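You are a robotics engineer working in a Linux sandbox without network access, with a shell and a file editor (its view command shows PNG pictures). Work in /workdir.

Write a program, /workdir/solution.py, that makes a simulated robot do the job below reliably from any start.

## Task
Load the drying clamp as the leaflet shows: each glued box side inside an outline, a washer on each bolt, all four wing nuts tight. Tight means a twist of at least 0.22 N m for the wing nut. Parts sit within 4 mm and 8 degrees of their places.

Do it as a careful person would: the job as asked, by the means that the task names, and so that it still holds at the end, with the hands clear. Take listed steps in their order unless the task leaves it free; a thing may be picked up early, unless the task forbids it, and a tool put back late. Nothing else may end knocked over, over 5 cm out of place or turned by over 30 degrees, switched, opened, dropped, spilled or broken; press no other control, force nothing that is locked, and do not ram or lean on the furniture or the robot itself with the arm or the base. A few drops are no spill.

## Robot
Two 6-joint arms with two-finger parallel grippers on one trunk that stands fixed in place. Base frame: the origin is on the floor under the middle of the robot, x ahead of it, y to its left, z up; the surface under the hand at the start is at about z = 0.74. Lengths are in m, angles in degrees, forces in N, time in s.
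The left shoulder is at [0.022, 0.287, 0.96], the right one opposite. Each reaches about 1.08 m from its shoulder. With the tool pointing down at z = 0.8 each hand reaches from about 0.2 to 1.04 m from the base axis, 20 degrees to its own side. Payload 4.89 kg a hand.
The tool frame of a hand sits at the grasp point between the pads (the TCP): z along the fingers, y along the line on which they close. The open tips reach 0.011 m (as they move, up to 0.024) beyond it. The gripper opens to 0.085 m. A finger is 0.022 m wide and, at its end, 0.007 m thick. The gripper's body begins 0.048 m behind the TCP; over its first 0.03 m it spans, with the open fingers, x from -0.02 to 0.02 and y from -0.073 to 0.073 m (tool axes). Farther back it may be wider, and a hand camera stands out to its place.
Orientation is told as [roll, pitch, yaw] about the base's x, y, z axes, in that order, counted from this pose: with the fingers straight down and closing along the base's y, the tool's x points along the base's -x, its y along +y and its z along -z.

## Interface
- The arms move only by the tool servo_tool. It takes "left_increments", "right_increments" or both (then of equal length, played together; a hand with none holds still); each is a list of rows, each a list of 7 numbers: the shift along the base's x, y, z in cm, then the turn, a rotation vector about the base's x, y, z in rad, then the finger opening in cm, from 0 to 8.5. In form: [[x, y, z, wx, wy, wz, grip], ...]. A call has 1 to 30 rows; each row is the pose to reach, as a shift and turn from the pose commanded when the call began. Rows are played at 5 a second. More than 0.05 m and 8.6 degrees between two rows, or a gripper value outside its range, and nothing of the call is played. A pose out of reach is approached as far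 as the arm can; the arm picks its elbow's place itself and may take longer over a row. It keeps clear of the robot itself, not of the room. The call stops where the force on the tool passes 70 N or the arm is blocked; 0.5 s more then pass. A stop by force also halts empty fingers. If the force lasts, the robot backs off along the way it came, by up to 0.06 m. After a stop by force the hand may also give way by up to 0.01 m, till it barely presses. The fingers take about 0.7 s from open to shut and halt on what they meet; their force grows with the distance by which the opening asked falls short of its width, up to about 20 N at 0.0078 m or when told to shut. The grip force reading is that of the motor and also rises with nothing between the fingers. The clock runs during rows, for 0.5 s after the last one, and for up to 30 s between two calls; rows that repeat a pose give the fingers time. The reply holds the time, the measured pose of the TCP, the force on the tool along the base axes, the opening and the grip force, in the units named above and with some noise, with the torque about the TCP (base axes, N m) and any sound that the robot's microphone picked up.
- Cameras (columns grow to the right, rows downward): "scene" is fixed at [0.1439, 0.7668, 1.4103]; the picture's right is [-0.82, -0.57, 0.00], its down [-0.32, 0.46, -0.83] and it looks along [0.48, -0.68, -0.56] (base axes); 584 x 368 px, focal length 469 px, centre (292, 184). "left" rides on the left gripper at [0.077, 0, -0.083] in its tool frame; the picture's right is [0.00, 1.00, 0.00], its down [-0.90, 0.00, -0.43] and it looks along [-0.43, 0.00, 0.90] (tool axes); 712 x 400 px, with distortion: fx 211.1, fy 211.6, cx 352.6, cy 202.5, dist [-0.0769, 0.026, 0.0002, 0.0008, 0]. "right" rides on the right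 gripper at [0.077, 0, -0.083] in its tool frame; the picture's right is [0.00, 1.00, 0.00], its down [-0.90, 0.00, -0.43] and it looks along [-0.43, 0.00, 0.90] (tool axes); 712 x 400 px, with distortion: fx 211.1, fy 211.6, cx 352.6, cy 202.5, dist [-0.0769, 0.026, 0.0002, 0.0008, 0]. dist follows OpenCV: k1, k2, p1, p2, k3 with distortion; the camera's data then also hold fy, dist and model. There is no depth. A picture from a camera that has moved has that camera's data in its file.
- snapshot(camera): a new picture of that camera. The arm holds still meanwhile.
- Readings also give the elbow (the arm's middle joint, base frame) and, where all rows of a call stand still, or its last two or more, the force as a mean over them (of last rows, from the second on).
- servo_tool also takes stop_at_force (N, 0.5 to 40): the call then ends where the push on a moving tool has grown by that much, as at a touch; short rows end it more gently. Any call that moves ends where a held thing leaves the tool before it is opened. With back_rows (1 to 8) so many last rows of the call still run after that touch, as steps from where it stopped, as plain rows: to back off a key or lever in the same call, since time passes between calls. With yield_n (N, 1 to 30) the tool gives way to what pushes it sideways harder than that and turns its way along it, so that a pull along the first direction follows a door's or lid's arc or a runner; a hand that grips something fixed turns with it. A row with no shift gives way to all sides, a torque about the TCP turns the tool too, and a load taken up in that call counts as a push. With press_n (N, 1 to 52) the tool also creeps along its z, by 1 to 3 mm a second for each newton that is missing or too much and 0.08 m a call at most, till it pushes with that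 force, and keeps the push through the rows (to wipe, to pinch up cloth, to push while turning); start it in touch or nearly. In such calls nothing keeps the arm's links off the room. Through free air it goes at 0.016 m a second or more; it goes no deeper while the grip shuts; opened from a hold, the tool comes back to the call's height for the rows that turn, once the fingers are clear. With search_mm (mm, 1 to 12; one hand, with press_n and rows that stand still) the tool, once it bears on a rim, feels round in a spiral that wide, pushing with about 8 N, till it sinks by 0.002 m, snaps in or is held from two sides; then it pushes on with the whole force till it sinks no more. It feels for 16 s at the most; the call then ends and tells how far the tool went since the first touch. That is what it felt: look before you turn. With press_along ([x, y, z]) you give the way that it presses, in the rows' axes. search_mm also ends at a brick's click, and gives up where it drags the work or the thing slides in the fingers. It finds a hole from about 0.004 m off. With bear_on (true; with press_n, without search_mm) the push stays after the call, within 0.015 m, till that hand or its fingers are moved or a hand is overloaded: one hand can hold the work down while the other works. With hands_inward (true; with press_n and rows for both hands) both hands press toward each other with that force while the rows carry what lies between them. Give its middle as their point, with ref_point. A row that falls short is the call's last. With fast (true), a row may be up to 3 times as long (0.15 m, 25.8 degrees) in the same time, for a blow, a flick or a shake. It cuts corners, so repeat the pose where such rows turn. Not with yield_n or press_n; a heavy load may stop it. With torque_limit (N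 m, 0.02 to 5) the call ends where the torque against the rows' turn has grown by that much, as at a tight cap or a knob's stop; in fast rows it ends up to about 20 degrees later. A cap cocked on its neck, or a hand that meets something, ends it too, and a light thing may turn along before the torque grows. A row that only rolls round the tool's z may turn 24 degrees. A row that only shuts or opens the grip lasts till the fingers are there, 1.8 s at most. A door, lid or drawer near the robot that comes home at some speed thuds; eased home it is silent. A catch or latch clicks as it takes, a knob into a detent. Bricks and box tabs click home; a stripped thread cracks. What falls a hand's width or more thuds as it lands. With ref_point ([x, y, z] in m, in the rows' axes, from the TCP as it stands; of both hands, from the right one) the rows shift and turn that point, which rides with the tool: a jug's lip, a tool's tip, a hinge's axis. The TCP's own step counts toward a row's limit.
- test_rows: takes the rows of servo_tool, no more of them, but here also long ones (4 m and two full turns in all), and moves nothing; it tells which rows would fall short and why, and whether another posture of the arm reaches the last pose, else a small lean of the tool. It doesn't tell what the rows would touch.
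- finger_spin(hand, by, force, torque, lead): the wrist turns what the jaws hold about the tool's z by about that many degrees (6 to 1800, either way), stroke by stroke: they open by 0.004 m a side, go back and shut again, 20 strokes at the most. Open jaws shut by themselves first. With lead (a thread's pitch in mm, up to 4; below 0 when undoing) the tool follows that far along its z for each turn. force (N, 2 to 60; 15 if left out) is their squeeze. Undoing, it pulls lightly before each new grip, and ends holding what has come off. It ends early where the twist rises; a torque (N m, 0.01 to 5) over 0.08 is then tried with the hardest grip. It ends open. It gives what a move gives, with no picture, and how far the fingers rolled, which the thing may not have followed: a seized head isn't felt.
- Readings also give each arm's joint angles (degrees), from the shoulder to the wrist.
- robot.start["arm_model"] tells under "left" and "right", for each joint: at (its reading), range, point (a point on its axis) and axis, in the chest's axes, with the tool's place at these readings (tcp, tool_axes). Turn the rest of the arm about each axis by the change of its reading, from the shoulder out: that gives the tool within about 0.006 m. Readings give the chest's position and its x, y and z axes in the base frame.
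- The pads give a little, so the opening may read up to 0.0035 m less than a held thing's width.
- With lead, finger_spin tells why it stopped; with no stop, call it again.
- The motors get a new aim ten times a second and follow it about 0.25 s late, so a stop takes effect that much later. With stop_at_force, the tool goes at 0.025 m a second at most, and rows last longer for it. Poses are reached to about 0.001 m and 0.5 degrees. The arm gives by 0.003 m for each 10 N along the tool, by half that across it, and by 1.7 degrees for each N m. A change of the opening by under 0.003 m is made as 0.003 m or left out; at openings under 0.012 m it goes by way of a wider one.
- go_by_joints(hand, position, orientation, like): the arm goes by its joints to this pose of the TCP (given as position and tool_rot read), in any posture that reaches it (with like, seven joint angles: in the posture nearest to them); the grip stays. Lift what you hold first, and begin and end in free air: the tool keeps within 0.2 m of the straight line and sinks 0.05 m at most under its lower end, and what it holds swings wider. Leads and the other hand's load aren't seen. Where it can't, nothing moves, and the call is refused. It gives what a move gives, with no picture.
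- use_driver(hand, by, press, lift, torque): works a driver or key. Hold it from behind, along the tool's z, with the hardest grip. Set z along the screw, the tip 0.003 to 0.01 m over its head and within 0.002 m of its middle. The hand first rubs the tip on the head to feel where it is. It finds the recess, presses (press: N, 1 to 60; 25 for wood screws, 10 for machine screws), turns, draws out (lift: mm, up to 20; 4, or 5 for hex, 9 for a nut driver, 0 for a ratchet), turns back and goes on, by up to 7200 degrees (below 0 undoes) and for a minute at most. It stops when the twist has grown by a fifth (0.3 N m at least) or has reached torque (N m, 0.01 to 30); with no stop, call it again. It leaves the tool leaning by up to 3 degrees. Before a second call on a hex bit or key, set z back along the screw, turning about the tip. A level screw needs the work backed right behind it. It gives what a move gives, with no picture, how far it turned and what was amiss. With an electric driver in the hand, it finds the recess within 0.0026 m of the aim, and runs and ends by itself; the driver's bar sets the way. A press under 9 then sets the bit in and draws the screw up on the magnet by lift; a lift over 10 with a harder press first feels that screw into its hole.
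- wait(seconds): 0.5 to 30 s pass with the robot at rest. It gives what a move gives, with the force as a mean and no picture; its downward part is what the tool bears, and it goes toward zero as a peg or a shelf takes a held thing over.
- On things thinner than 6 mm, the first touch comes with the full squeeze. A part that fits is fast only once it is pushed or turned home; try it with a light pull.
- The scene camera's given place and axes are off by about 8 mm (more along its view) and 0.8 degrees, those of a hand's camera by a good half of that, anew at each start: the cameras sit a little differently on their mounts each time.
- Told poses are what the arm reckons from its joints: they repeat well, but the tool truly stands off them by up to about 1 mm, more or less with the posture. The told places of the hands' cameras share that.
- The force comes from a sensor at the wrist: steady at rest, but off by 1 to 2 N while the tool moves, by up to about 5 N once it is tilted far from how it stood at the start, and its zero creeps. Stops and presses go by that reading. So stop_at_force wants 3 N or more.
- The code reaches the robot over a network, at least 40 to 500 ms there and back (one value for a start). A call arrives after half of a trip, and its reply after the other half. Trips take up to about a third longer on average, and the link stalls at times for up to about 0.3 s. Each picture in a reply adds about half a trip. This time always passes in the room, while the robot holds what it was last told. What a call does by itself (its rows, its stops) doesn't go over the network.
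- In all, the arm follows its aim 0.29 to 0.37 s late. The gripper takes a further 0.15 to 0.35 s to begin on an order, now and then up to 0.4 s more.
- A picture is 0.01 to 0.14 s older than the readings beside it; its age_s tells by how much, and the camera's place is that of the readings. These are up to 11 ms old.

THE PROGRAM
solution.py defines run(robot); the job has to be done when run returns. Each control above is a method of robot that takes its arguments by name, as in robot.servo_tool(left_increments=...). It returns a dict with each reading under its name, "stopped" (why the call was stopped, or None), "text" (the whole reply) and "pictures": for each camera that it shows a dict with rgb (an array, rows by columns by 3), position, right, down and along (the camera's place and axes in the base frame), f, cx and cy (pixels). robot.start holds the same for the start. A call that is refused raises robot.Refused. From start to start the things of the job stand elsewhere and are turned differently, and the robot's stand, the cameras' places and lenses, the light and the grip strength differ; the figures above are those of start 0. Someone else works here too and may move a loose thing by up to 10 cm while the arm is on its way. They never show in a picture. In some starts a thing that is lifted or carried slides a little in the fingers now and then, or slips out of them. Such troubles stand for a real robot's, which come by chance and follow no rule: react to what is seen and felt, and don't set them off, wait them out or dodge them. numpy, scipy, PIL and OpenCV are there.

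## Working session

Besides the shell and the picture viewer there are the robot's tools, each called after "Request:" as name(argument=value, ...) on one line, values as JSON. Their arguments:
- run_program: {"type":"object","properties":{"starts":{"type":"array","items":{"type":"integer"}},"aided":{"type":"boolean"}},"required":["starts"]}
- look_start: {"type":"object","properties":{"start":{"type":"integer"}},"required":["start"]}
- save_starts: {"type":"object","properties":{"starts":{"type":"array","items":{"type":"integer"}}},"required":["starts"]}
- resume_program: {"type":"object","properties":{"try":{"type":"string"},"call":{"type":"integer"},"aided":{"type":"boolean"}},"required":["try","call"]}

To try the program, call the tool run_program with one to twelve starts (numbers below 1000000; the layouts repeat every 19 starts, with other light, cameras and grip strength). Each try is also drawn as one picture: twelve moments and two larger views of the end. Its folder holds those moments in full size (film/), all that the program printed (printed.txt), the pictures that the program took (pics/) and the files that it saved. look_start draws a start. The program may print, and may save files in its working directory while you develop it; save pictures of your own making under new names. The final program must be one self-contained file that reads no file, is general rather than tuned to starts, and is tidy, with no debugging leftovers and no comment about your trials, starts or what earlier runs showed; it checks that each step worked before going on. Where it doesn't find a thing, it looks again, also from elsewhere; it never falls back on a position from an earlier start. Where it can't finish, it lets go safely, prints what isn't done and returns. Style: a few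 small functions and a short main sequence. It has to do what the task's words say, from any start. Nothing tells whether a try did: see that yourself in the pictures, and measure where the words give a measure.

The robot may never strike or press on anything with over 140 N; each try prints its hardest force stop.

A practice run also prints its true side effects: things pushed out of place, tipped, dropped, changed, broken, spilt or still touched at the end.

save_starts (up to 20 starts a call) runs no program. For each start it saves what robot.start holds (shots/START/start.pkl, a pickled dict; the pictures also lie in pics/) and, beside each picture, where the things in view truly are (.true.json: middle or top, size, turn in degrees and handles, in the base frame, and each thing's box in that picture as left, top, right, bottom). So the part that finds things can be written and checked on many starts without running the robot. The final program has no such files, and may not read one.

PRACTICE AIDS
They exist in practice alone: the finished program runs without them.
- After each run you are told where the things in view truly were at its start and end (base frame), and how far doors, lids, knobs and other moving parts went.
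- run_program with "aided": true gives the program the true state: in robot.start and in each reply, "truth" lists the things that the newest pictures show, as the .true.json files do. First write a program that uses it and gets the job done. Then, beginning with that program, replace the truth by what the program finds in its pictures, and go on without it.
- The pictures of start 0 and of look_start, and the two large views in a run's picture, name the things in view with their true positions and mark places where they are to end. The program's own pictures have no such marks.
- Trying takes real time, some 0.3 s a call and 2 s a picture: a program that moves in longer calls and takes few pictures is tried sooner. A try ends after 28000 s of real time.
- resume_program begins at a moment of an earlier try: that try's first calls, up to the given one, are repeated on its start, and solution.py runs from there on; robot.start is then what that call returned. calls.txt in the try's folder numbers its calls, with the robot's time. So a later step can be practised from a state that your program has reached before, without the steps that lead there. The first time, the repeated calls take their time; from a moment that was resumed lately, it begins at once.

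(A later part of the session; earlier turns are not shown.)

```bash
cd /workdir/dev; cat p1_head.py p2_arm.py
```

```text
"""Load the drying clamp: three layers of box sides and cauls, battens, washers and wing nuts.

Lengths are in metres and angles in radians; a pose is a 4 x 4 matrix in the robot's base frame.
"""
from collections import namedtuple
from copy import copy
from dataclasses import dataclass
from functools import lru_cache
from itertools import product

import cv2
import numpy as np
from scipy.ndimage import gaussian_filter1d, map_coordinates, maximum_filter1d
from scipy.optimize import least_squares
from scipy.spatial.transform import Rotation

DEG = np.pi / 180
TABLE = 0.740
TRANSIT = TABLE + 0.155  # a height of the TCP at which fingers and load pass over the bolts
DOWN = np.diag([-1.0, 1.0, -1.0, 1.0])  # the tool pointing straight down
FOREARM_BULK = 0.076  # how far the forearm's end stands out from its middle, with a margin
CAMERA_IN_TOOL = np.array([0.077, 0.0, -0.083])


class Failed(Exception):
    """The job can't go on; the message tells why."""


class Mishap(Failed):
    """A step went wrong in a way that a new look and a new try may mend."""


# ---------------------------------------------------------------- poses

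def shift(x=0.0, y=0.0, z=0.0):
    pose = np.eye(4)
    pose[:3, 3] = x, y, z
    return pose


def turn(x=0.0, y=0.0, z=0.0):
    pose = np.eye(4)
    pose[:3, :3] = Rotation.from_rotvec([x, y, z]).as_matrix()
    return pose


def nudge(six):
    return shift(*six[:3]) @ turn(*six[3:])


def level(x, y, z, yaw=0.0):
    return shift(x, y, z) @ turn(z=yaw)


def carry(pose, points):
    return np.asarray(points) @ pose[:3, :3].T + pose[:3, 3]


def heading(pose):
    return np.arctan2(pose[1, 0], pose[0, 0])


def slant(pose):
    """The angle by which a frame's z is off the vertical."""
    return np.arccos(min(1.0, abs(pose[2, 2])))


def rotation_between(a, b):
    return Rotation.from_matrix(b[:3, :3] @ a[:3, :3].T).as_rotvec()


def distance(a, b):
    return np.linalg.norm(a[:2, 3] - b[:2, 3])


def wrap(angle, period=2 * np.pi):
    return (angle + period / 2) % period - period / 2


def unit(vectors):
    return vectors / (np.linalg.norm(vectors, axis=-1, keepdims=True) + 1e-12)


def tip_reach(opening):
    """How far the finger tips stand beyond the TCP at this opening."""
    return np.sqrt(0.05715 ** 2 - (opening / 2 - 0.005) ** 2) - 0.0329


# ---------------------------------------------------------------- moving an arm

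Posture = namedtuple("Posture", "stretch pan roll room")


class Arm:
    """One arm with its gripper and hand camera."""

    def __init__(self, robot, side):
        self.robot, self.side = robot, side
        self.outward = 1 if side == "left" else -1
        self.mount = np.eye(4)  # the camera's true pose in its told frame
        self.clamp = None  # the clamp base's pose as this arm reckons it
        self.wall = np.inf  # how far out on this arm's side a wall stands
        self.held = None  # the part in the fingers, posed in the tool's frame
        self.taken_at = None  # the tool's pose when it took that part
        self.read(robot.start)
        self.aim = self.pose.copy()
        self.opening = min(self.width, 0.085)

    def read(self, reply):
        angles = reply[self.side + "_tool_rot"]
        self.pose = shift(*reply[self.side + "_position"])
        self.pose[:3, :3] = Rotation.from_euler("xyz", angles, degrees=True).as_matrix() @ DOWN[:3, :3]
        self.width = reply[self.side + "_width"]
        self.force = np.array(reply[self.side + "_ft_force"])
        self.torque = np.array(reply[self.side + "_ft_torque"])
        return reply

    def posture(self, pose):
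        """With the tool at this pose: the arm's stretch, its pan and last joint's angles, its room from the wall."""
        wrist = pose[:3, 3] - 0.242 * pose[:3, 2] - [0.06, 0.42 * self.outward, 0.96]
        pan = np.arctan2(wrist[1], wrist[0]) + self.outward * np.arcsin(min(1, 0.133 / np.hypot(*wrist[:2])))
        ahead, across = np.array([np.cos(pan), np.sin(pan), 0]), np.array([-np.sin(pan), np.cos(pan), 0])
        link = unit(np.cross(pose[:3, 2], across))
        wrist = wrist - 0.1 * link
        roll = np.arctan2(-link @ pose[:3, 1], -link @ pose[:3, 0])
        room = self.wall - 0.42 - self.outward * (wrist @ ahead) * ahead[1] - FOREARM_BULK
        return Posture(np.hypot(wrist @ ahead, wrist[2]), pan, roll, room)

    def reaches(self, pose):
        stretch, _, roll, room = self.posture(pose)
        return stretch < 0.81 and abs(roll) < 172 * DEG and room > 0

    def lean_and_yaw(self, pose):
        """An orientation as a lean and a yaw, the yaw counted as the wrist's range has it."""
        axis = np.cross([0, 0, -1], pose[:3, 2])
        lean = unit(axis) * np.arctan2(np.linalg.norm(axis), -pose[2, 2])
        _, pan, roll, _ = self.posture(pose)
        yaw = heading(turn(*-lean) @ pose @ DOWN)
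        return np.r_[lean[:2], pan + roll + wrap(yaw - pan - roll)]

    def play(self, poses, **options):
        """Sends poses as rows; returns why the call was stopped, or None."""
        rows = [[*(100 * (pose[:3, 3] - self.aim[:3, 3])), *rotation_between(self.aim, pose), 100 * self.opening]
                for pose in poses]
        try:
            reply = self.read(self.robot.servo_tool(**{self.side + "_increments": np.array(rows).tolist()}, **options))
        except self.robot.Refused as refusal:
            raise Mishap(f"a move of the {self.side} arm was refused: {refusal}") from refusal
        self.aim = poses[-1].copy()
        astray = (np.linalg.norm(self.pose[:3, 3] - self.aim[:3, 3]) > 0.0015
                  or np.linalg.norm(rotation_between(self.pose, self.aim)) > 0.5 * DEG)
        if astray or reply["stopped"] or "press_n" in options or "yield_n" in options:
            self.aim = self.pose.copy()
        return reply["stopped"]

    def go(self, goal, step=0.04, hold=0, **options):
        """Moves in a straight line; returns why it was stopped, or None."""
        start = np.r_[self.aim[:3, 3], self.lean_and_yaw(self.aim)]
        way = np.r_[goal[:3, 3], self.lean_and_yaw(goal)] - start
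        swing = np.linalg.norm(way[3:5]) + abs(way[5])
        count = int(max(np.linalg.norm(way[:3]) / step, swing / (8 * DEG))) + 1
        path = [start + way * k / count for k in range(1, count + 1)]
        path = [shift(*s[:3]) @ turn(s[3], s[4]) @ turn(z=s[5]) @ DOWN for s in path] + [goal] * hold
        for first in range(0, len(path), 21):
            stopped = self.play(path[first:first + 21], **options)
            if stopped:
                return stopped
        return None

    def move(self, goal, step=0.04, hold=0):
        """Moves through free air."""
        stopped = self.go(goal, step, hold)
        if stopped:
            raise Mishap(f"the {self.side} arm was stopped: {stopped}")

    def raised(self, pose):
        """The pose at the transit height or over it, drawn in toward the shoulder as far as the reach asks."""
        pose, pan = shift(z=max(0, TRANSIT - pose[2, 3])) @ pose, self.posture(pose).pan
        while self.posture(pose).stretch > 0.81 and pose[0, 3] > 0.5:
            pose = shift(-0.002 * np.cos(pan), -0.002 * np.sin(pan)) @ pose
        return pose

    def rise(self):
        """Goes up to the transit height, straight up as far as the arm reaches."""
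        lifts = np.arange(TRANSIT - self.aim[2, 3], 0.003, -0.005)
        straight = [lift for lift in lifts if self.posture(shift(z=lift) @ self.aim).stretch < 0.812]
        if straight:
            self.move(shift(z=straight[0]) @ self.aim, 0.016)
        if len(straight) < len(lifts):
            self.move(self.raised(self.aim))

    def travel(self, goal):
        """Goes up, and across to above the goal."""
        self.rise()
        self.move(self.raised(goal), hold=1)

    def park(self):
        self.travel(level(0.4, 0.42 * self.outward, 1.0) @ DOWN)

    def settle(self, goal):
        """Goes to a pose, and makes up for it where the readings show that it fell short."""
        self.move(goal, 0.015, hold=1)
        trace('settle', 0, distance(self.pose, goal) * 1e3, np.linalg.norm(rotation_between(self.pose, goal)) / DEG)
        if distance(self.pose, goal) > 0.0007:
            self.aim = self.pose.copy()
            self.play([goal] * 2)

    def grip(self, opening):
        self.opening = opening
        self.play([self.aim] * 4)

    def holds(self):
        """Whether the opening is that of the part taken."""
        return self.held is not None and abs(self.width - self.held.kind.width) < min(0.004, 0.6 * self.held.kind.width)

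    def lowest(self):
        """The height of the finger tips or, where that is lower, of the underside of what they hold."""
        tips = carry(self.pose, gripper_shape(round(1000 * self.width)).hull)[:, 2].min()
        return min(tips, (self.pose @ self.held.pose)[2, 3])

    def feel(self, goal, force=3.0, step=0.004):
        """Moves slowly until the goal or a touch; returns whether it touched."""
        stopped = self.go(goal, step, stop_at_force=force)
        if self.held and not self.holds():
            raise Mishap(f"the {self.held.kind.name} slipped out of the fingers")
        return stopped is not None

    def look(self):
        picture = self.robot.snapshot(camera=self.side)["pictures"][self.side]
        return View(picture, self.mount, self.pose, self.width, self.held)

    def within_reach(self, pose, pivot):
        """The pose, kept off the wall and swung back toward the shoulder about a point as far as the reach asks."""
        while self.posture(pose).room < 0.005:
            pose = shift(y=-0.005 * self.outward) @ pose
        pan = self.posture(pose).pan
        for angle in np.arange(0, 50, 2) * DEG:
            swung = shift(*pivot) @ turn(angle * np.sin(pan), -angle * np.cos(pan)) @ shift(*-pivot) @ pose
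            swung[2, 3] = max(swung[2, 3], pose[2, 3])
            if self.posture(swung).stretch < 0.8:
                break
        roll = self.posture(swung).roll
        return swung @ turn(z=roll - np.clip(roll, -168 * DEG, 168 * DEG))

    def look_at(self, point, yaw, height):
        """A picture with the point clear of the fingers; to see past a load, from higher up and farther back."""
        slope, height = (0.11, height + 0.1) if self.held else (-0.16, height)
        ahead = CAMERA_IN_TOOL[0] + slope * (height - CAMERA_IN_TOOL[2] - point[2])
        self.rise()
        self.move(self.within_reach(level(*point[:2], height, yaw) @ shift(ahead) @ DOWN, np.array(point)), hold=2)
        return self.look()
```

```bash
cd /workdir/dev; cat p9_nuts.py pa_main.py
```

```text
# ---------------------------------------------------------------- wing nuts

LEAD = 0.00125  # of the thread, for each turn
CAUGHT = BOLT_LENGTH - 0.0032  # a nut's height over the base as it catches the thread
SEAT = 3 * (SIDE_HEIGHT + CAUL_HEIGHT) + BATTEN_HEIGHT + WASHER_HEIGHT  # and when it is home
SNUG, TIGHT = 0.12, 0.33  # N m
WING_GRIP = 0.013 + tip_reach(NUT.width)  # the TCP's height over a nut's underside while it is turned
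PAST_WINGS = 0.052  # an opening at which the fingers clear the wings
STANDING_SPOTS = list(product((0.20, 0.12, 0.28, 0.04), (-0.26, -0.22, -0.30)))  # outward and ahead from the clamp


def resting_pitches(held):
    """The tool's pitches at which the held nut would come to stand, or else to lie flat; with the room each needs."""
    axis = (held.pose @ LAID_DOWN if held.kind is LYING_NUT else held.pose)[:3, 2]
    pitches = np.arange(-30, 75, 4) * DEG
    tilts = np.arccos([(turn(y=pitch) @ DOWN)[2, :3] @ axis for pitch in pitches])
    return [(pitches[k], room) for goal, most, room in ((0, 23 * DEG, 0.001), (np.pi / 2, 8 * DEG, -0.003))
            for k in np.argsort(abs(tilts - goal)) if abs(tilts[k] - goal) < most]


def standing_pose(job, arm, held, taker):
    """A tool pose that sets the held nut on the bare table in the taker's reach, or None."""
    obstacles = job.obstacles(arm)
    spots = [arm.clamp[:3, 3] + [x, y * arm.outward, -BASE_HEIGHT] for y, x in STANDING_SPOTS]
    spots = [spot for spot in spots if taker.reaches(level(*spot[:2], TRANSIT) @ DOWN)
             and min(part.kind.shape.gap(carry(np.linalg.inv(part.pose), spot)) for part in obstacles) > 0.045]
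    for (pitch, room), spot in product(resting_pitches(held), spots[:4]):
        tool = level(*spot, 75 * DEG * arm.outward) @ turn(y=pitch) @ DOWN
        points = carry(tool @ held.pose, held.kind.shape.points)
        tool = shift(*spot - [*points.mean(0)[:2], points[:, 2].min()]) @ tool
        if clearance(tool, PAST_WINGS, obstacles) > room:
            return tool
    return None


def stand_nut(job, taker):
    """Stands a nut where the taker can have it: a lying one is taken by its wing tips and turned upright."""
    arm = fetch(job, ANY_NUT, lambda arm, held: standing_pose(job, arm, held, taker) is not None)
    if arm is None:
        raise Mishap("no wing nut was found that can be picked up")
    measure_hold(arm)
    tool = standing_pose(job, arm, arm.held, taker)
    if tool is None:
        raise Mishap("the wing nut can't be stood up as it is held")
    spot = Part(arm.held.kind, tool @ arm.held.pose).middle()
    set_down(arm, tool)
    note('stood', (arm.pose[2, 3] - tool[2, 3]) * 1e3, slant(tool) / DEG, slant(arm.pose @ arm.held.pose @ (LAID_DOWN if arm.held.kind is LYING_NUT else np.eye(4))) / DEG, arm.force)
    let_go(arm, 0.016)
    arm.opening = 0.085
    views = [arm.look_at(spot, yaw * arm.outward, TRANSIT) for yaw in (np.pi / 2, 0)]
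    job.loose += detect(ANY_NUT, views, spot[:2] - 0.05, spot[:2] + 0.05, [job.table(arm)])[:1]
    note('stands', [(p.kind is NUT, p.pose[:3, 3].round(3).tolist(), round(float(p.support), 2)) for p in job.loose[-1:]], spot)


def approach_to(job, bolt):
    """A bolt's seat, the arm that reaches it with the least lean of its tool, and that lean; in the base's frame."""
    seat = shift(*BOLTS[bolt], SEAT)
    for angle, arm in product(np.arange(0, 6, 0.5) * DEG, job.arms):
        pan = arm.posture(arm.clamp @ seat @ DOWN).pan - heading(arm.clamp)
        lean = turn(angle * np.sin(pan), -angle * np.cos(pan))
        highest = arm.clamp @ shift(*BOLTS[bolt], BOLT_LENGTH + HOVER) @ lean @ shift(z=WING_GRIP) @ DOWN
        if arm.posture(highest).stretch < 0.81:
            return seat, arm, lean
    raise Failed("a bolt is out of reach")


def nut_on_bolt(job, arm, seat):
    """Looks at a bolt from two sides; returns the nut on it, posed in the base's frame, or None."""
    job.take_turn(arm).opening = 0.085
    pan = arm.posture(arm.clamp @ seat @ DOWN).pan
    views = [arm.look_at((arm.clamp @ seat)[:3, 3], pan + yaw * DEG, TRANSIT) for yaw in (-40, 50)]
    if clamp_has_moved(job, arm, views[-1], 0.0035):
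        raise Mishap("the clamp has been moved")
    spread = [0.0015, 0.0015, 0.003, 0.005, 0.005, 0.15]
    fits = [fit_shape(NUT_SHAPE, arm.clamp @ seat @ level(0, 0, 0.003, yaw * DEG), views, spread) for yaw in range(0, 180, 20)]
    fit = max(fits, key=lambda fit: fit.support)
    pose = np.linalg.inv(arm.clamp) @ fit.pose
    note('on bolt?', [round(float(f.support), 2) for f in fits], (pose - seat)[:3, 3] * 1e3, heading(pose) / DEG)
    return Part(NUT, level(*pose[:3, 3], heading(pose))) if fit.support > 0.34 else None


def stroke(arm, nut, step, **options):
    """Pinches the wings and turns them clockwise, following the thread; returns whether the twist ended that."""
    before, roll = arm.pose, arm.posture(arm.pose).roll
    angle = min(roll + np.pi / 2, 27 * step)
    angles = np.linspace(0, angle, int(np.ceil(angle / step)) + 1)
    arm.opening = 0.0
    stopped = arm.play([arm.aim @ level(0, 0, a * LEAD / (2 * np.pi), a) for a in angles], **options)
    turned = roll - arm.posture(arm.pose).roll
    aside = arm.clamp[:3, :3].T @ (arm.pose - before)[:3, 3]  # giving way, the tool ends mirrored about the bolt
    nut.pose = shift(*aside[:2] / 2, -turned * LEAD / (2 * np.pi)) @ nut.pose @ turn(z=-turned)
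    note('stroke', bool(stopped), round(turned / DEG), arm.width * 1e3, (nut.pose[:3, 3] * 1e3).round(1), arm.force, arm.torque[2])
    if arm.width < NUT.width / 2:
        raise Mishap("the fingers lost a wing nut on its bolt")
    if stopped and "torque" not in stopped:
        raise Mishap(f"a wing nut's turn was stopped: {stopped}")
    return stopped is not None


def catch_thread(arm, place):
    """Feels the held nut onto its bolt and turns it till it withstands a pull; returns it, posed in the base's frame."""
    tips = arm.clamp[2, 3] + BOLT_LENGTH
    for _ in range(3):
        arm.settle(tool_for(arm, place, tips + HOVER))
        arm.feel(tool_for(arm, place, tips - 0.004), step=0.002)
        note('touch', ((arm.pose @ arm.held.pose)[2, 3] - tips) * 1e3, arm.force)
        arm.play([arm.aim] * 2, press_n=5, search_mm=4)
        pose = np.linalg.inv(arm.clamp) @ arm.pose @ arm.held.pose
        note('searched', (arm.pose @ arm.held.pose - place)[:2, 3] * 1e3, (pose[2, 3] - BOLT_LENGTH) * 1e3, arm.force)
        nut = Part(NUT, level(*pose[:2, 3], CAUGHT, heading(pose)))
        stroke(arm, nut, 12 * DEG, press_n=4, yield_n=2, torque_limit=2 * SNUG)
        if arm.feel(shift(z=0.008) @ arm.aim, 8, 0.002):
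            arm.held = None
            return nut
    raise Mishap("the wing nut doesn't catch its thread")


def start_nut(job, arm, seat, lean):
    """Brings a nut to a bolt and starts it on the thread; returns it, posed in the base's frame."""
    places = [seat @ lean @ turn(z=yaw * DEG) for yaw in range(0, 360, 30)]

    def upright(arm, held):
        return slant(held.pose) < DEG and choose_place(job, arm, held, places) is not None

    for _ in range(4):
        if fetch(job, (NUT,), upright, [arm]):
            place = hover(job, arm, places)
            return catch_thread(arm, place @ turn(z=np.pi / 2 - arm.posture(arm.pose).roll))
        stand_nut(job, arm)
    raise Mishap("no wing nut stays upright")


def straddle(job, arm, nut, lean):
    """Brings the open fingers round the wings of a nut on its bolt, the wrist wound back for a stroke."""
    tools = [arm.clamp @ shift(*nut.pose[:3, 3]) @ lean @ level(0, 0, WING_GRIP, heading(nut.pose) + yaw) @ DOWN
             for yaw in (np.pi / 2, -np.pi / 2)]
    tool = min(tools, key=lambda tool: abs(wrap(arm.posture(tool).roll - 35 * DEG)))
    arm.opening = PAST_WINGS
    if np.linalg.norm((arm.pose - tool)[:3, 3]) > 0.015:
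        job.take_turn(arm).travel(tool)
        if clamp_has_moved(job, arm, arm.look(), 0.0035):
            raise Mishap("the clamp has been moved")
        if arm.feel(tool, 5):
            raise Mishap("the fingers met something beside a wing nut")
        return
    back = arm.posture(tool).roll - arm.posture(arm.aim).roll
    angles = np.linspace(back, 0, int(np.ceil(abs(back) / (22.6 * DEG))) + 1)
    arm.play([arm.aim] + [tool @ turn(z=angle) for angle in angles] + [tool])


def run_nut_down(job, bolt):
    """Runs a nut down a bolt to just short of its seat: pulled home alone, it would tip the stack."""
    seat, arm, lean = approach_to(job, bolt)
    nut = nut_on_bolt(job, arm, seat) or start_nut(job, arm, seat, lean)
    while nut.pose[2, 3] > SEAT + 0.0014:
        straddle(job, arm, nut, lean)
        if stroke(arm, nut, 22.6 * DEG, yield_n=2, torque_limit=SNUG):
            break
    job.nuts[bolt] = nut
    let_go(arm, PAST_WINGS)


def tighten(job, bolt, torque):
    """Turns a bolt's nut till the twist reaches the torque; returns how far it went down."""
    seat, arm, lean = approach_to(job, bolt)
    nut = job.nuts.pop(bolt, None) or nut_on_bolt(job, arm, seat)
    if nut is None:
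        raise Mishap("a wing nut is not seen on its bolt")
    start = nut.pose[2, 3]
    pace = dict(step=7 * DEG, yield_n=2) if torque == SNUG else dict(step=3 * DEG)
    while nut.pose[2, 3] > start - 0.005:
        straddle(job, arm, nut, lean)
        if stroke(arm, nut, torque_limit=torque, **pace):
            job.nuts[bolt] = nut
            let_go(arm, PAST_WINGS)
            return start - nut.pose[2, 3]
    raise Mishap("a wing nut turns on and on")


def check_seat(job, bolt):
    seat, arm, _ = approach_to(job, bolt)
    nut = nut_on_bolt(job, arm, seat)
    if nut is None or nut.pose[2, 3] > SEAT + 0.004:
        raise Mishap("a wing nut is not seen down on its washer")


# ---------------------------------------------------------------- the job

CROSSWISE = (0, 2, 1, 3)  # the bolts' numbers


def leaflet(clamp):
    """The parts in the leaflet's order, each with the poses in the base's frame at which it lies right."""
    far_first = sorted(BOLTS, key=lambda bolt: -carry(clamp, [*bolt, 0]) @ [1, 0.5, 0])
    steps, z = [], 0.0
    for kind in (SIDE, CAUL, SIDE, CAUL, SIDE, CAUL, BATTEN, WASHER):
        spots = {CAUL: [(0, 0)], WASHER: far_first}.get(kind, [(0.048, 0), (-0.048, 0)])
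        yaws = np.arange(0, 360, 10 if kind is WASHER else 180) * DEG
        steps += [(kind, [level(*spot, z, yaw) for yaw in yaws]) for spot in spots]
        z += kind.shape.prisms[0].top[0, 2]
    return steps


def clear_hand(arm):
    """Returns what the hand still holds to where it was taken, unless that is stuck, and gets the hand clear."""
    if arm.holds() and not arm.feel(shift(z=0.02) @ arm.aim, 9):
        set_down(arm, arm.taken_at)
    let_go(arm)


def attempt(job, step, *arguments):
    """Does a step; after a mishap it clears the hand, looks round and tries again."""
    for tries in range(8):
        try:
            if tries:
                clear_hand(job.busy)
                if job.wanted and (job.lacks(job.wanted) or tries > 1):
                    look_for_missing(job)
            return step(job, *arguments)
        except Mishap as mishap:
            print(f"Mishap: {mishap}.")
            reason = mishap
    raise Failed(reason)


def load_clamp(job):
    for step in (calibrate, survey):
        for arm in job.arms:
            attempt(job, step, arm)
    save(job)
    rest(job)


def rest(job):
    for kind, places in leaflet(job.arms[0].clamp)[len(job.stack):]:
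        attempt(job, load, kind, places)
        save(job)
    for bolt in CROSSWISE:
        if bolt in job.nuts: continue
        attempt(job, run_nut_down, bolt)
        save(job)
    for bolt in CROSSWISE:
        attempt(job, tighten, bolt, SNUG)
    for _ in range(5):
        if max([attempt(job, tighten, bolt, TIGHT) for bolt in CROSSWISE]) < LEAD / 15:
            break
    else:
        raise Failed("the wing nuts don't stay tight")
    save(job)
    for bolt in CROSSWISE:
        attempt(job, check_seat, bolt)


def run(robot):
    job = Job(robot)
    try:
        load_clamp(job)
        print("The clamp is loaded and its four wing nuts are tight.")
    except Failed as failure:
        print(f"Not done, as {failure}: {len(job.stack)} of 15 parts are loaded, {len(job.nuts)} of 4 wing nuts are on,"
              " and these aren't known to be tight.")
    for arm in job.arms:
        for ending in (clear_hand, Arm.park):
            try:
                ending(arm)
            except Mishap as mishap:
                print(f"Mishap: {mishap}.")
```

```bash
cd /workdir/dev; cat p3_shapes.py p4_view.py p5_calib.py
```

```text
# ---------------------------------------------------------------- shapes

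STEP, DARK_LINE, BRIGHT_LINE = 0, 1, -1


def rectangle(half_x, half_y, x=0.0, y=0.0):
    return np.array([[1, 1], [-1, 1], [-1, -1], [1, -1]]) * [half_x, half_y] + [x, y]


def circle(radius, x=0.0, y=0.0):
    angles = np.arange(16) * np.pi / 8
    return 1.01 * radius * np.c_[np.cos(angles), np.sin(angles)] + [x, y]


def edge_samples(start, end, face_a, face_b, spacing, look=STEP, rounded=False):
    """Rows of: a point on the edge, its direction, the two faces' normals, its look, its roundness."""
    count = max(1, round(np.linalg.norm(end - start) / spacing))
    return [[*(start + (end - start) * (k + 0.5) / count), *unit(end - start), *face_a, *face_b, look, rounded]
            for k in range(count)]


class Prism:
    """A convex, anticlockwise outline drawn out from z = low to z = high, with lines or holes in its top face."""

    def __init__(self, outline, low, high, pose=np.eye(4), marks=()):
        outline = np.asarray(outline)
        sides = np.roll(outline, -1, 0) - outline
        normals = np.vstack([unit(np.c_[sides[:, 1], -sides[:, 0], 0 * sides[:, 0]]), [0, 0, 1], [0, 0, -1]])
        self.bottom, self.top = (carry(pose, np.c_[outline, np.full(len(outline), z)]) for z in (low, high))
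        self.marks = [(carry(pose, np.c_[mark, np.full(len(mark), high)]), look) for mark, look in marks]
        self.normals = normals @ pose[:3, :3].T
        self.offsets = (self.normals * np.vstack([self.top, self.top[0], self.bottom[0]])).sum(1)

    def moved(self, pose):
        prism = copy(self)
        prism.bottom, prism.top = carry(pose, self.bottom), carry(pose, self.top)
        prism.marks = [(carry(pose, corners), look) for corners, look in self.marks]
        prism.normals = self.normals @ pose[:3, :3].T
        prism.offsets = self.offsets + prism.normals @ pose[:3, 3]
        return prism

    def edges(self, spacing):
        rows, (*walls, up, down) = [], self.normals
        for k, wall in enumerate(walls):
            after = (k + 1) % len(walls)
            rows += edge_samples(self.top[k], self.top[after], wall, up, spacing)
            rows += edge_samples(self.bottom[k], self.bottom[after], wall, down, spacing)
            rows += edge_samples(self.bottom[k], self.top[k], wall, walls[k - 1], spacing,
                                 rounded=wall @ walls[k - 1] > 0.9)
        for corners, look in self.marks:
            for start, end in zip(corners, np.roll(corners, -1, 0)):
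                rows += edge_samples(start, end, up, up, spacing, look)
        return rows

    def gap(self, points):
        """About how far points lie outside; below zero inside."""
        return (points @ self.normals.T - self.offsets).max(-1)

    def hides(self, eye, points, margin):
        """Which of the points the prism, grown by the margin, hides from the eye."""
        rate = (points - eye) @ self.normals.T + 1e-12
        crossing = (self.offsets + margin - self.normals @ eye) / rate
        enter = np.where(rate < 0, crossing, 0).max(1)
        return enter < np.minimum(np.where(rate > 0, crossing, 1).min(1), 1)


class Shape:
    """A rigid thing made of prisms, with samples along its edges."""

    def __init__(self, prisms, spacing):
        self.prisms = prisms
        self.samples = np.array([row for prism in prisms for row in prism.edges(spacing)])
        self.points = self.samples[:, :3]
        self.hull = np.vstack([self.points] + [corners for prism in prisms for corners in (prism.bottom, prism.top)])

    def gap(self, points):
        return np.min([prism.gap(points) for prism in self.prisms], 0)

    def hides(self, eye, points, margin):
        return np.any([prism.hides(eye, points, margin) for prism in self.prisms], 0)

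    def seen_from(self, eye):
        """The edge samples that an eye sees, both in the shape's own frame."""
        rays = unit(eye - self.points)
        a, b = ((rays * self.samples[:, k:k + 3]).sum(1) > 0 for k in (6, 9))
        samples = self.samples[np.where(self.samples[:, 13] > 0, a ^ b, a | b)]
        return samples[~self.hides(eye, samples[:, :3], -0.0003)]


@lru_cache(None)
def gripper_shape(millimetres):
    """The gripper with its camera at an opening, in the tool's frame."""
    half, tip = millimetres / 2000, tip_reach(millimetres / 1000)
    sideways = turn(*np.full(3, 2 * np.pi / 3 / np.sqrt(3)))  # outlines in y and z, drawn out along x
    outlines = [
        ([(half, tip - 0.04), (half + 0.0075, tip - 0.04), (half + 0.0075, tip), (half, tip)], 0.011),
        ([(half + 0.004, tip - 0.05), (half + 0.017, tip - 0.05), (half + 0.013, tip - 0.022),
          (half + 0.004, tip - 0.015)], 0.011),
        ([(0.006, -0.085), (0.055 + half / 2.5, -0.085), (0.056 + half / 2.5, -0.055), (half + 0.030, tip - 0.046),
          (half + 0.002, tip - 0.037)], 0.020)]
    prisms = [Prism(outline, -width, width, turn(z=angle) @ sideways)
              for outline, width in outlines for angle in (0, np.pi)]
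    body, camera = Prism(circle(0.04), -0.30, -0.062), Prism(rectangle(0.03, 0.016, 0.07), -0.13, -0.072)
    back_box = Prism(rectangle(0.012, 0.017, -0.046), -0.13, -0.077)
    return Shape(prisms + [body, back_box, camera], 0.01)


BASE_HEIGHT, BOLT_LENGTH = 0.014, 0.084
SIDE_HEIGHT, CAUL_HEIGHT, BATTEN_HEIGHT, WASHER_HEIGHT = 0.012, 0.006, 0.018, 0.002
BOLTS = rectangle(0.048, 0.051)
OUTLINES = [rectangle(0.026, 0.037, x) for x in (0.048, -0.048)]
WING = np.array([(6.7, 1.7), (16.2, 7.2), (19.4, 14.1), (18.0, 20.7), (12.0, 20.8), (5.4, 9.2)]) / 1000
LAID_DOWN = shift(0, 0.0141, 0.0075) @ turn(z=-np.pi / 2) @ turn(y=np.pi / 2)  # a nut's frame in a lying nut's


def nut_shape(pose):
    wings = [Prism(WING, -0.0018, 0.0018, pose @ turn(z=angle) @ turn(x=np.pi / 2)) for angle in (np.pi / 2, -np.pi / 2)]
    return Shape([Prism(circle(0.0077), 0, 0.010, pose, [(circle(0.004), STEP)])] + wings, 0.002)


# The base's frame lies in its top face. Every other frame lies in the underside, x the way that the fingers close.
BASE_SHAPE = Shape([Prism(rectangle(0.0897, 0.0697), -BASE_HEIGHT, 0, marks=[(line, BRIGHT_LINE) for line in OUTLINES])]
                   + [Prism(circle(0.0039, *bolt), 0, BOLT_LENGTH) for bolt in BOLTS], 0.007)
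LEAFLET_SHAPE = Shape([Prism(rectangle(0.15, 0.235, 0.15), -0.03, 0, turn(y=-60 * DEG))], 0.015)
BOARD_SHAPE = Shape([Prism(rectangle(0.160, 0.140), 0, 0.006)], 0.015)
SIDE_SHAPE = Shape([Prism(rectangle(0.024, 0.035), 0, SIDE_HEIGHT)], 0.004)
CAUL_SHAPE = Shape([Prism(rectangle(0.078, 0.064), 0, CAUL_HEIGHT, marks=[(line, DARK_LINE) for line in OUTLINES]
                          + [(circle(0.0047, *bolt), STEP) for bolt in BOLTS]),
                    Prism(rectangle(0.006, 0.030), CAUL_HEIGHT, 0.016)], 0.006)
BATTEN_SHAPE = Shape([Prism(rectangle(0.013, 0.066), 0, BATTEN_HEIGHT,
                            marks=[(circle(0.0047, 0, y), STEP) for y in (0.051, -0.051)])], 0.005)
WASHER_SHAPE = Shape([Prism(circle(0.012), 0, WASHER_HEIGHT, marks=[(circle(0.0042), STEP)])], 0.002)
RAIL_SHAPE = Shape([Prism(rectangle(0.004, 0.022), -0.008, 0)], 0.002)
NUT_SHAPE, LYING_NUT_SHAPE = nut_shape(np.eye(4)), nut_shape(LAID_DOWN)


# ---------------------------------------------------------------- fitting shapes to pictures

class View:
    """A hand camera's picture, with the hand's pose and opening when it was taken."""

    def __init__(self, picture, mount, tool, opening, held):
        axes = np.column_stack([picture["right"], picture["down"], picture["along"]])
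        self.told = shift(*picture["position"])
        self.told[:3, :3] = Rotation.from_matrix(axes).as_matrix()
        self.camera, self.tool = self.told @ mount, tool
        self.screens = [(held.kind.shape, tool @ held.pose)] if held else []
        self.gripper = gripper_shape(round(1000 * min(opening, 0.085)))
        self.focal = np.array([picture["f"], picture.get("fy", picture["f"])])
        self.centre = np.array([picture["cx"], picture["cy"]])
        self.lens = picture.get("dist", np.zeros(5))
        self.rgb = np.asarray(picture["rgb"], np.float32)
        self.tones = self.rgb @ np.float32([[1 / 3, 1.5, 0.6], [1 / 3, -1.5, 0.6], [1 / 3, 0, -1.2]])

    def project(self, points, camera=None):
        local = carry(np.linalg.inv(self.camera if camera is None else camera), points)
        x, y = np.moveaxis(local[..., :2] / np.maximum(local[..., 2:], 1e-3), -1, 0)
        k1, k2, p1, p2, k3 = self.lens
        square = x * x + y * y
        radial = 1 + square * (k1 + square * (k2 + square * k3))
        return np.stack([x * radial + 2 * p1 * x * y + p2 * (square + 2 * x * x),
                         y * radial + 2 * p2 * x * y + p1 * (square + 2 * y * y)], -1) * self.focal + self.centre

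    def shows(self, points):
        """Which points are in the picture, not behind the fingers or what they hold."""
        pixels = self.project(points)
        inside = np.all((pixels > 4) & (pixels < np.array(self.rgb.shape[1::-1]) - 5), -1)
        inside &= unit(points - self.camera[:3, 3]) @ self.camera[:3, 2] > 0.45
        to_tool = np.linalg.inv(self.tool)
        eye, local = carry(to_tool, self.camera[:3, 3]), carry(to_tool, points[inside])
        inside[inside] = ~np.any([prism.hides(eye, local, 0.0008) for prism in self.gripper.prisms[:-1]], 0)
        for shape, pose in self.screens:
            to_shape = np.linalg.inv(pose)
            inside &= ~shape.hides(carry(to_shape, self.camera[:3, 3]), carry(to_shape, points), 0.001)
        return inside

    def colour(self, points):
        """The median colour at those of the points that show, or None."""
        pixels = self.project(points[self.shows(points)]).round().astype(int)
        return np.median(self.rgb[pixels[:, 1], pixels[:, 0]], 0) if len(pixels) else None


class Probe:
    """How strongly a picture shows each edge of a shape, at offsets across the edge's expected place."""

    def __init__(self, view, shape, pose, reach):
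        samples = shape.seen_from(carry(np.linalg.inv(pose), view.camera[:3, 3]))
        self.expected = len(samples)
        samples = samples[view.shows(carry(pose, samples[:, :3]))]
        self.view, self.points, look = view, samples[:, :3], samples[:, 12:13]
        self.pixels = view.project(carry(pose, self.points))
        along = unit(view.project(carry(pose, self.points + 1e-4 * samples[:, 3:6])) - self.pixels)
        self.across = along[:, ::-1] * [1, -1]
        self.slopes = np.stack([self.offsets(pose @ nudge(step)) / 1e-4 for step in 1e-4 * np.eye(6)], 1)

        self.reach, steps = reach, np.arange(-reach - 3, reach + 3.1, 0.5)
        grid = (self.pixels[:, None, None] + steps[:, None, None] * self.across[:, None, None]
                + np.array([-1.2, 0, 1.2])[:, None] * along[:, None, None])
        profile = np.stack([map_coordinates(view.tones[..., k], [grid[..., 1], grid[..., 0]], order=1, mode="nearest")
                            for k in range(3)], -1).mean(2)
        step = np.linalg.norm(gaussian_filter1d(profile, 1.5, axis=1, order=1), axis=2) * 2
        line = np.maximum(look * gaussian_filter1d(profile[..., 0], 2.0, axis=1, order=2), 0) * 8
        self.contrast = np.where(look == STEP, step, line)[:, 6:-6]
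        floor = 3 + 0.04 * gaussian_filter1d(profile[..., 0], 4, axis=1)[:, 6:-6]
        self.strength = self.contrast ** 2 / (self.contrast ** 2 + floor ** 2)
        self.strength *= (self.contrast / (maximum_filter1d(self.contrast, 7, axis=1) + 1e-6)) ** 2

    def offsets(self, pose, camera=None):
        return ((self.view.project(carry(pose, self.points), camera) - self.pixels) * self.across).sum(1)

    def peaks(self):
        """Each edge's offset in pixels, and how far it can be trusted."""
        rows, last = np.arange(len(self.points)), self.contrast.shape[1] - 1
        best = (self.contrast * np.exp(-np.linspace(-0.8, 0.8, last + 1) ** 2)).argmax(1).clip(1, last - 1)
        before, at, after = (self.contrast[rows, best + k] for k in (-1, 0, 1))
        fraction = 0.5 * (before - after) / np.minimum(before - 2 * at + after, -1e-6)
        return (best + fraction.clip(-1.5, 1.5)) / 2 - self.reach, self.strength[rows, best] * (abs(fraction) < 1.5)


@dataclass
class Fit:
    pose: np.ndarray
    support: float  # the share of the edges in view that the pictures bear out
    in_view: float  # the share of the shape's edges that are in view
    latest: float  # the support in the last picture alone


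def departure(guess, pose):
    local = np.linalg.inv(guess) @ pose
    return np.r_[local[:3, 3], Rotation.from_matrix(local[:3, :3]).as_rotvec()]


def search_pose(probes, pose, spread):
    """The pose near this one under which the probed edges are strongest, by ever closer random tries."""
    random = np.random.default_rng(0)
    slopes = np.vstack([probe.slopes for probe in probes])
    strength, reach = np.vstack([probe.strength for probe in probes]), probes[0].reach
    rows, tries = np.arange(len(slopes)), random.normal(size=(1500, 6)) * spread
    for blur in (3.0, 2.2, 1.5, 1.0, 0.7):
        columns = (2 * (tries @ slopes.T + reach)).round().astype(int).clip(0, 4 * reach)
        score = gaussian_filter1d(strength, blur, axis=1)[rows, columns].mean(1)
        best = tries[np.argsort(0.003 * ((tries / spread) ** 2).sum(1) - score)[:40]]
        pairs = random.integers(40, size=(3, 600))
        tries = np.vstack([best, best[pairs[0] // 2] + 0.6 * (best[pairs[1]] - best[pairs[2]])])
    return pose @ nudge(best[0])


def fit_shape(shape, guess, views, spread):
    """Fits a shape's pose to pictures; spread tells how far off the guess may be, in the shape's axes."""
    pose, spread = guess, np.asarray(spread)
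    for reach in (14, 2, 2, 2):
        probes = [Probe(view, shape, pose, reach) for view in views]
        if sum(len(probe.points) for probe in probes) < 12:
            return Fit(guess, 0.0, 0.0, 0.0)
        if reach > 2:
            pose = search_pose(probes, pose, spread)
            continue
        offsets, trust = np.hstack([probe.peaks() for probe in probes])
        slopes, change = np.vstack([probe.slopes for probe in probes]), np.zeros(6)
        for _ in range(5):
            weights = 2 * trust / (1 + ((offsets - slopes @ change) / 0.5) ** 2)
            change = np.linalg.solve(slopes.T * weights @ slopes + np.diag(spread ** -2.0),
                                     slopes.T @ (weights * offsets) - departure(guess, pose) / spread ** 2)
        pose = pose @ nudge(change)
    support = trust * np.exp(-(offsets - slopes @ change) ** 2 / 1.5)
    latest = support[len(support) - len(probes[-1].points):]
    return Fit(pose, support.mean(), len(support) / sum(probe.expected for probe in probes), latest.sum() / max(1, len(latest)))


def fit_mount(views, guesses, top):
    """The camera's true place on its mount and the base's pose, from pictures of the base and its felt top."""
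    base = level(*np.median([guess[:2, 3] for guess in guesses], 0), top, heading(guesses[0]))
    guesses = [guess @ turn(z=np.pi * (guess[:3, 0] @ base[:3, 0] < 0)) for guess in guesses]
    probes = [Probe(view, BASE_SHAPE, guess, 2) for view, guess in zip(views, guesses)]
    peaks = [probe.peaks() for probe in probes]

    def misfit(x):
        pose, mount = base @ nudge(x[6:]), nudge(x[:6])
        return np.hstack([(probe.offsets(pose, probe.view.told @ mount) - offsets) * np.sqrt(trust)
                          for probe, (offsets, trust) in zip(probes, peaks)])

    x = np.zeros(12)
    for scale in (10, 1, 0.5, 0.3, 0.3, 0.3):
        weights = 1 / np.sqrt(1 + (misfit(x) / scale) ** 2)
        x = least_squares(lambda x: np.r_[weights * misfit(x), x[8] / 1e-5, x[9:11] / 0.001], x, x_scale=1e-3).x
    return nudge(x[:6]), base @ nudge(x[6:])
```

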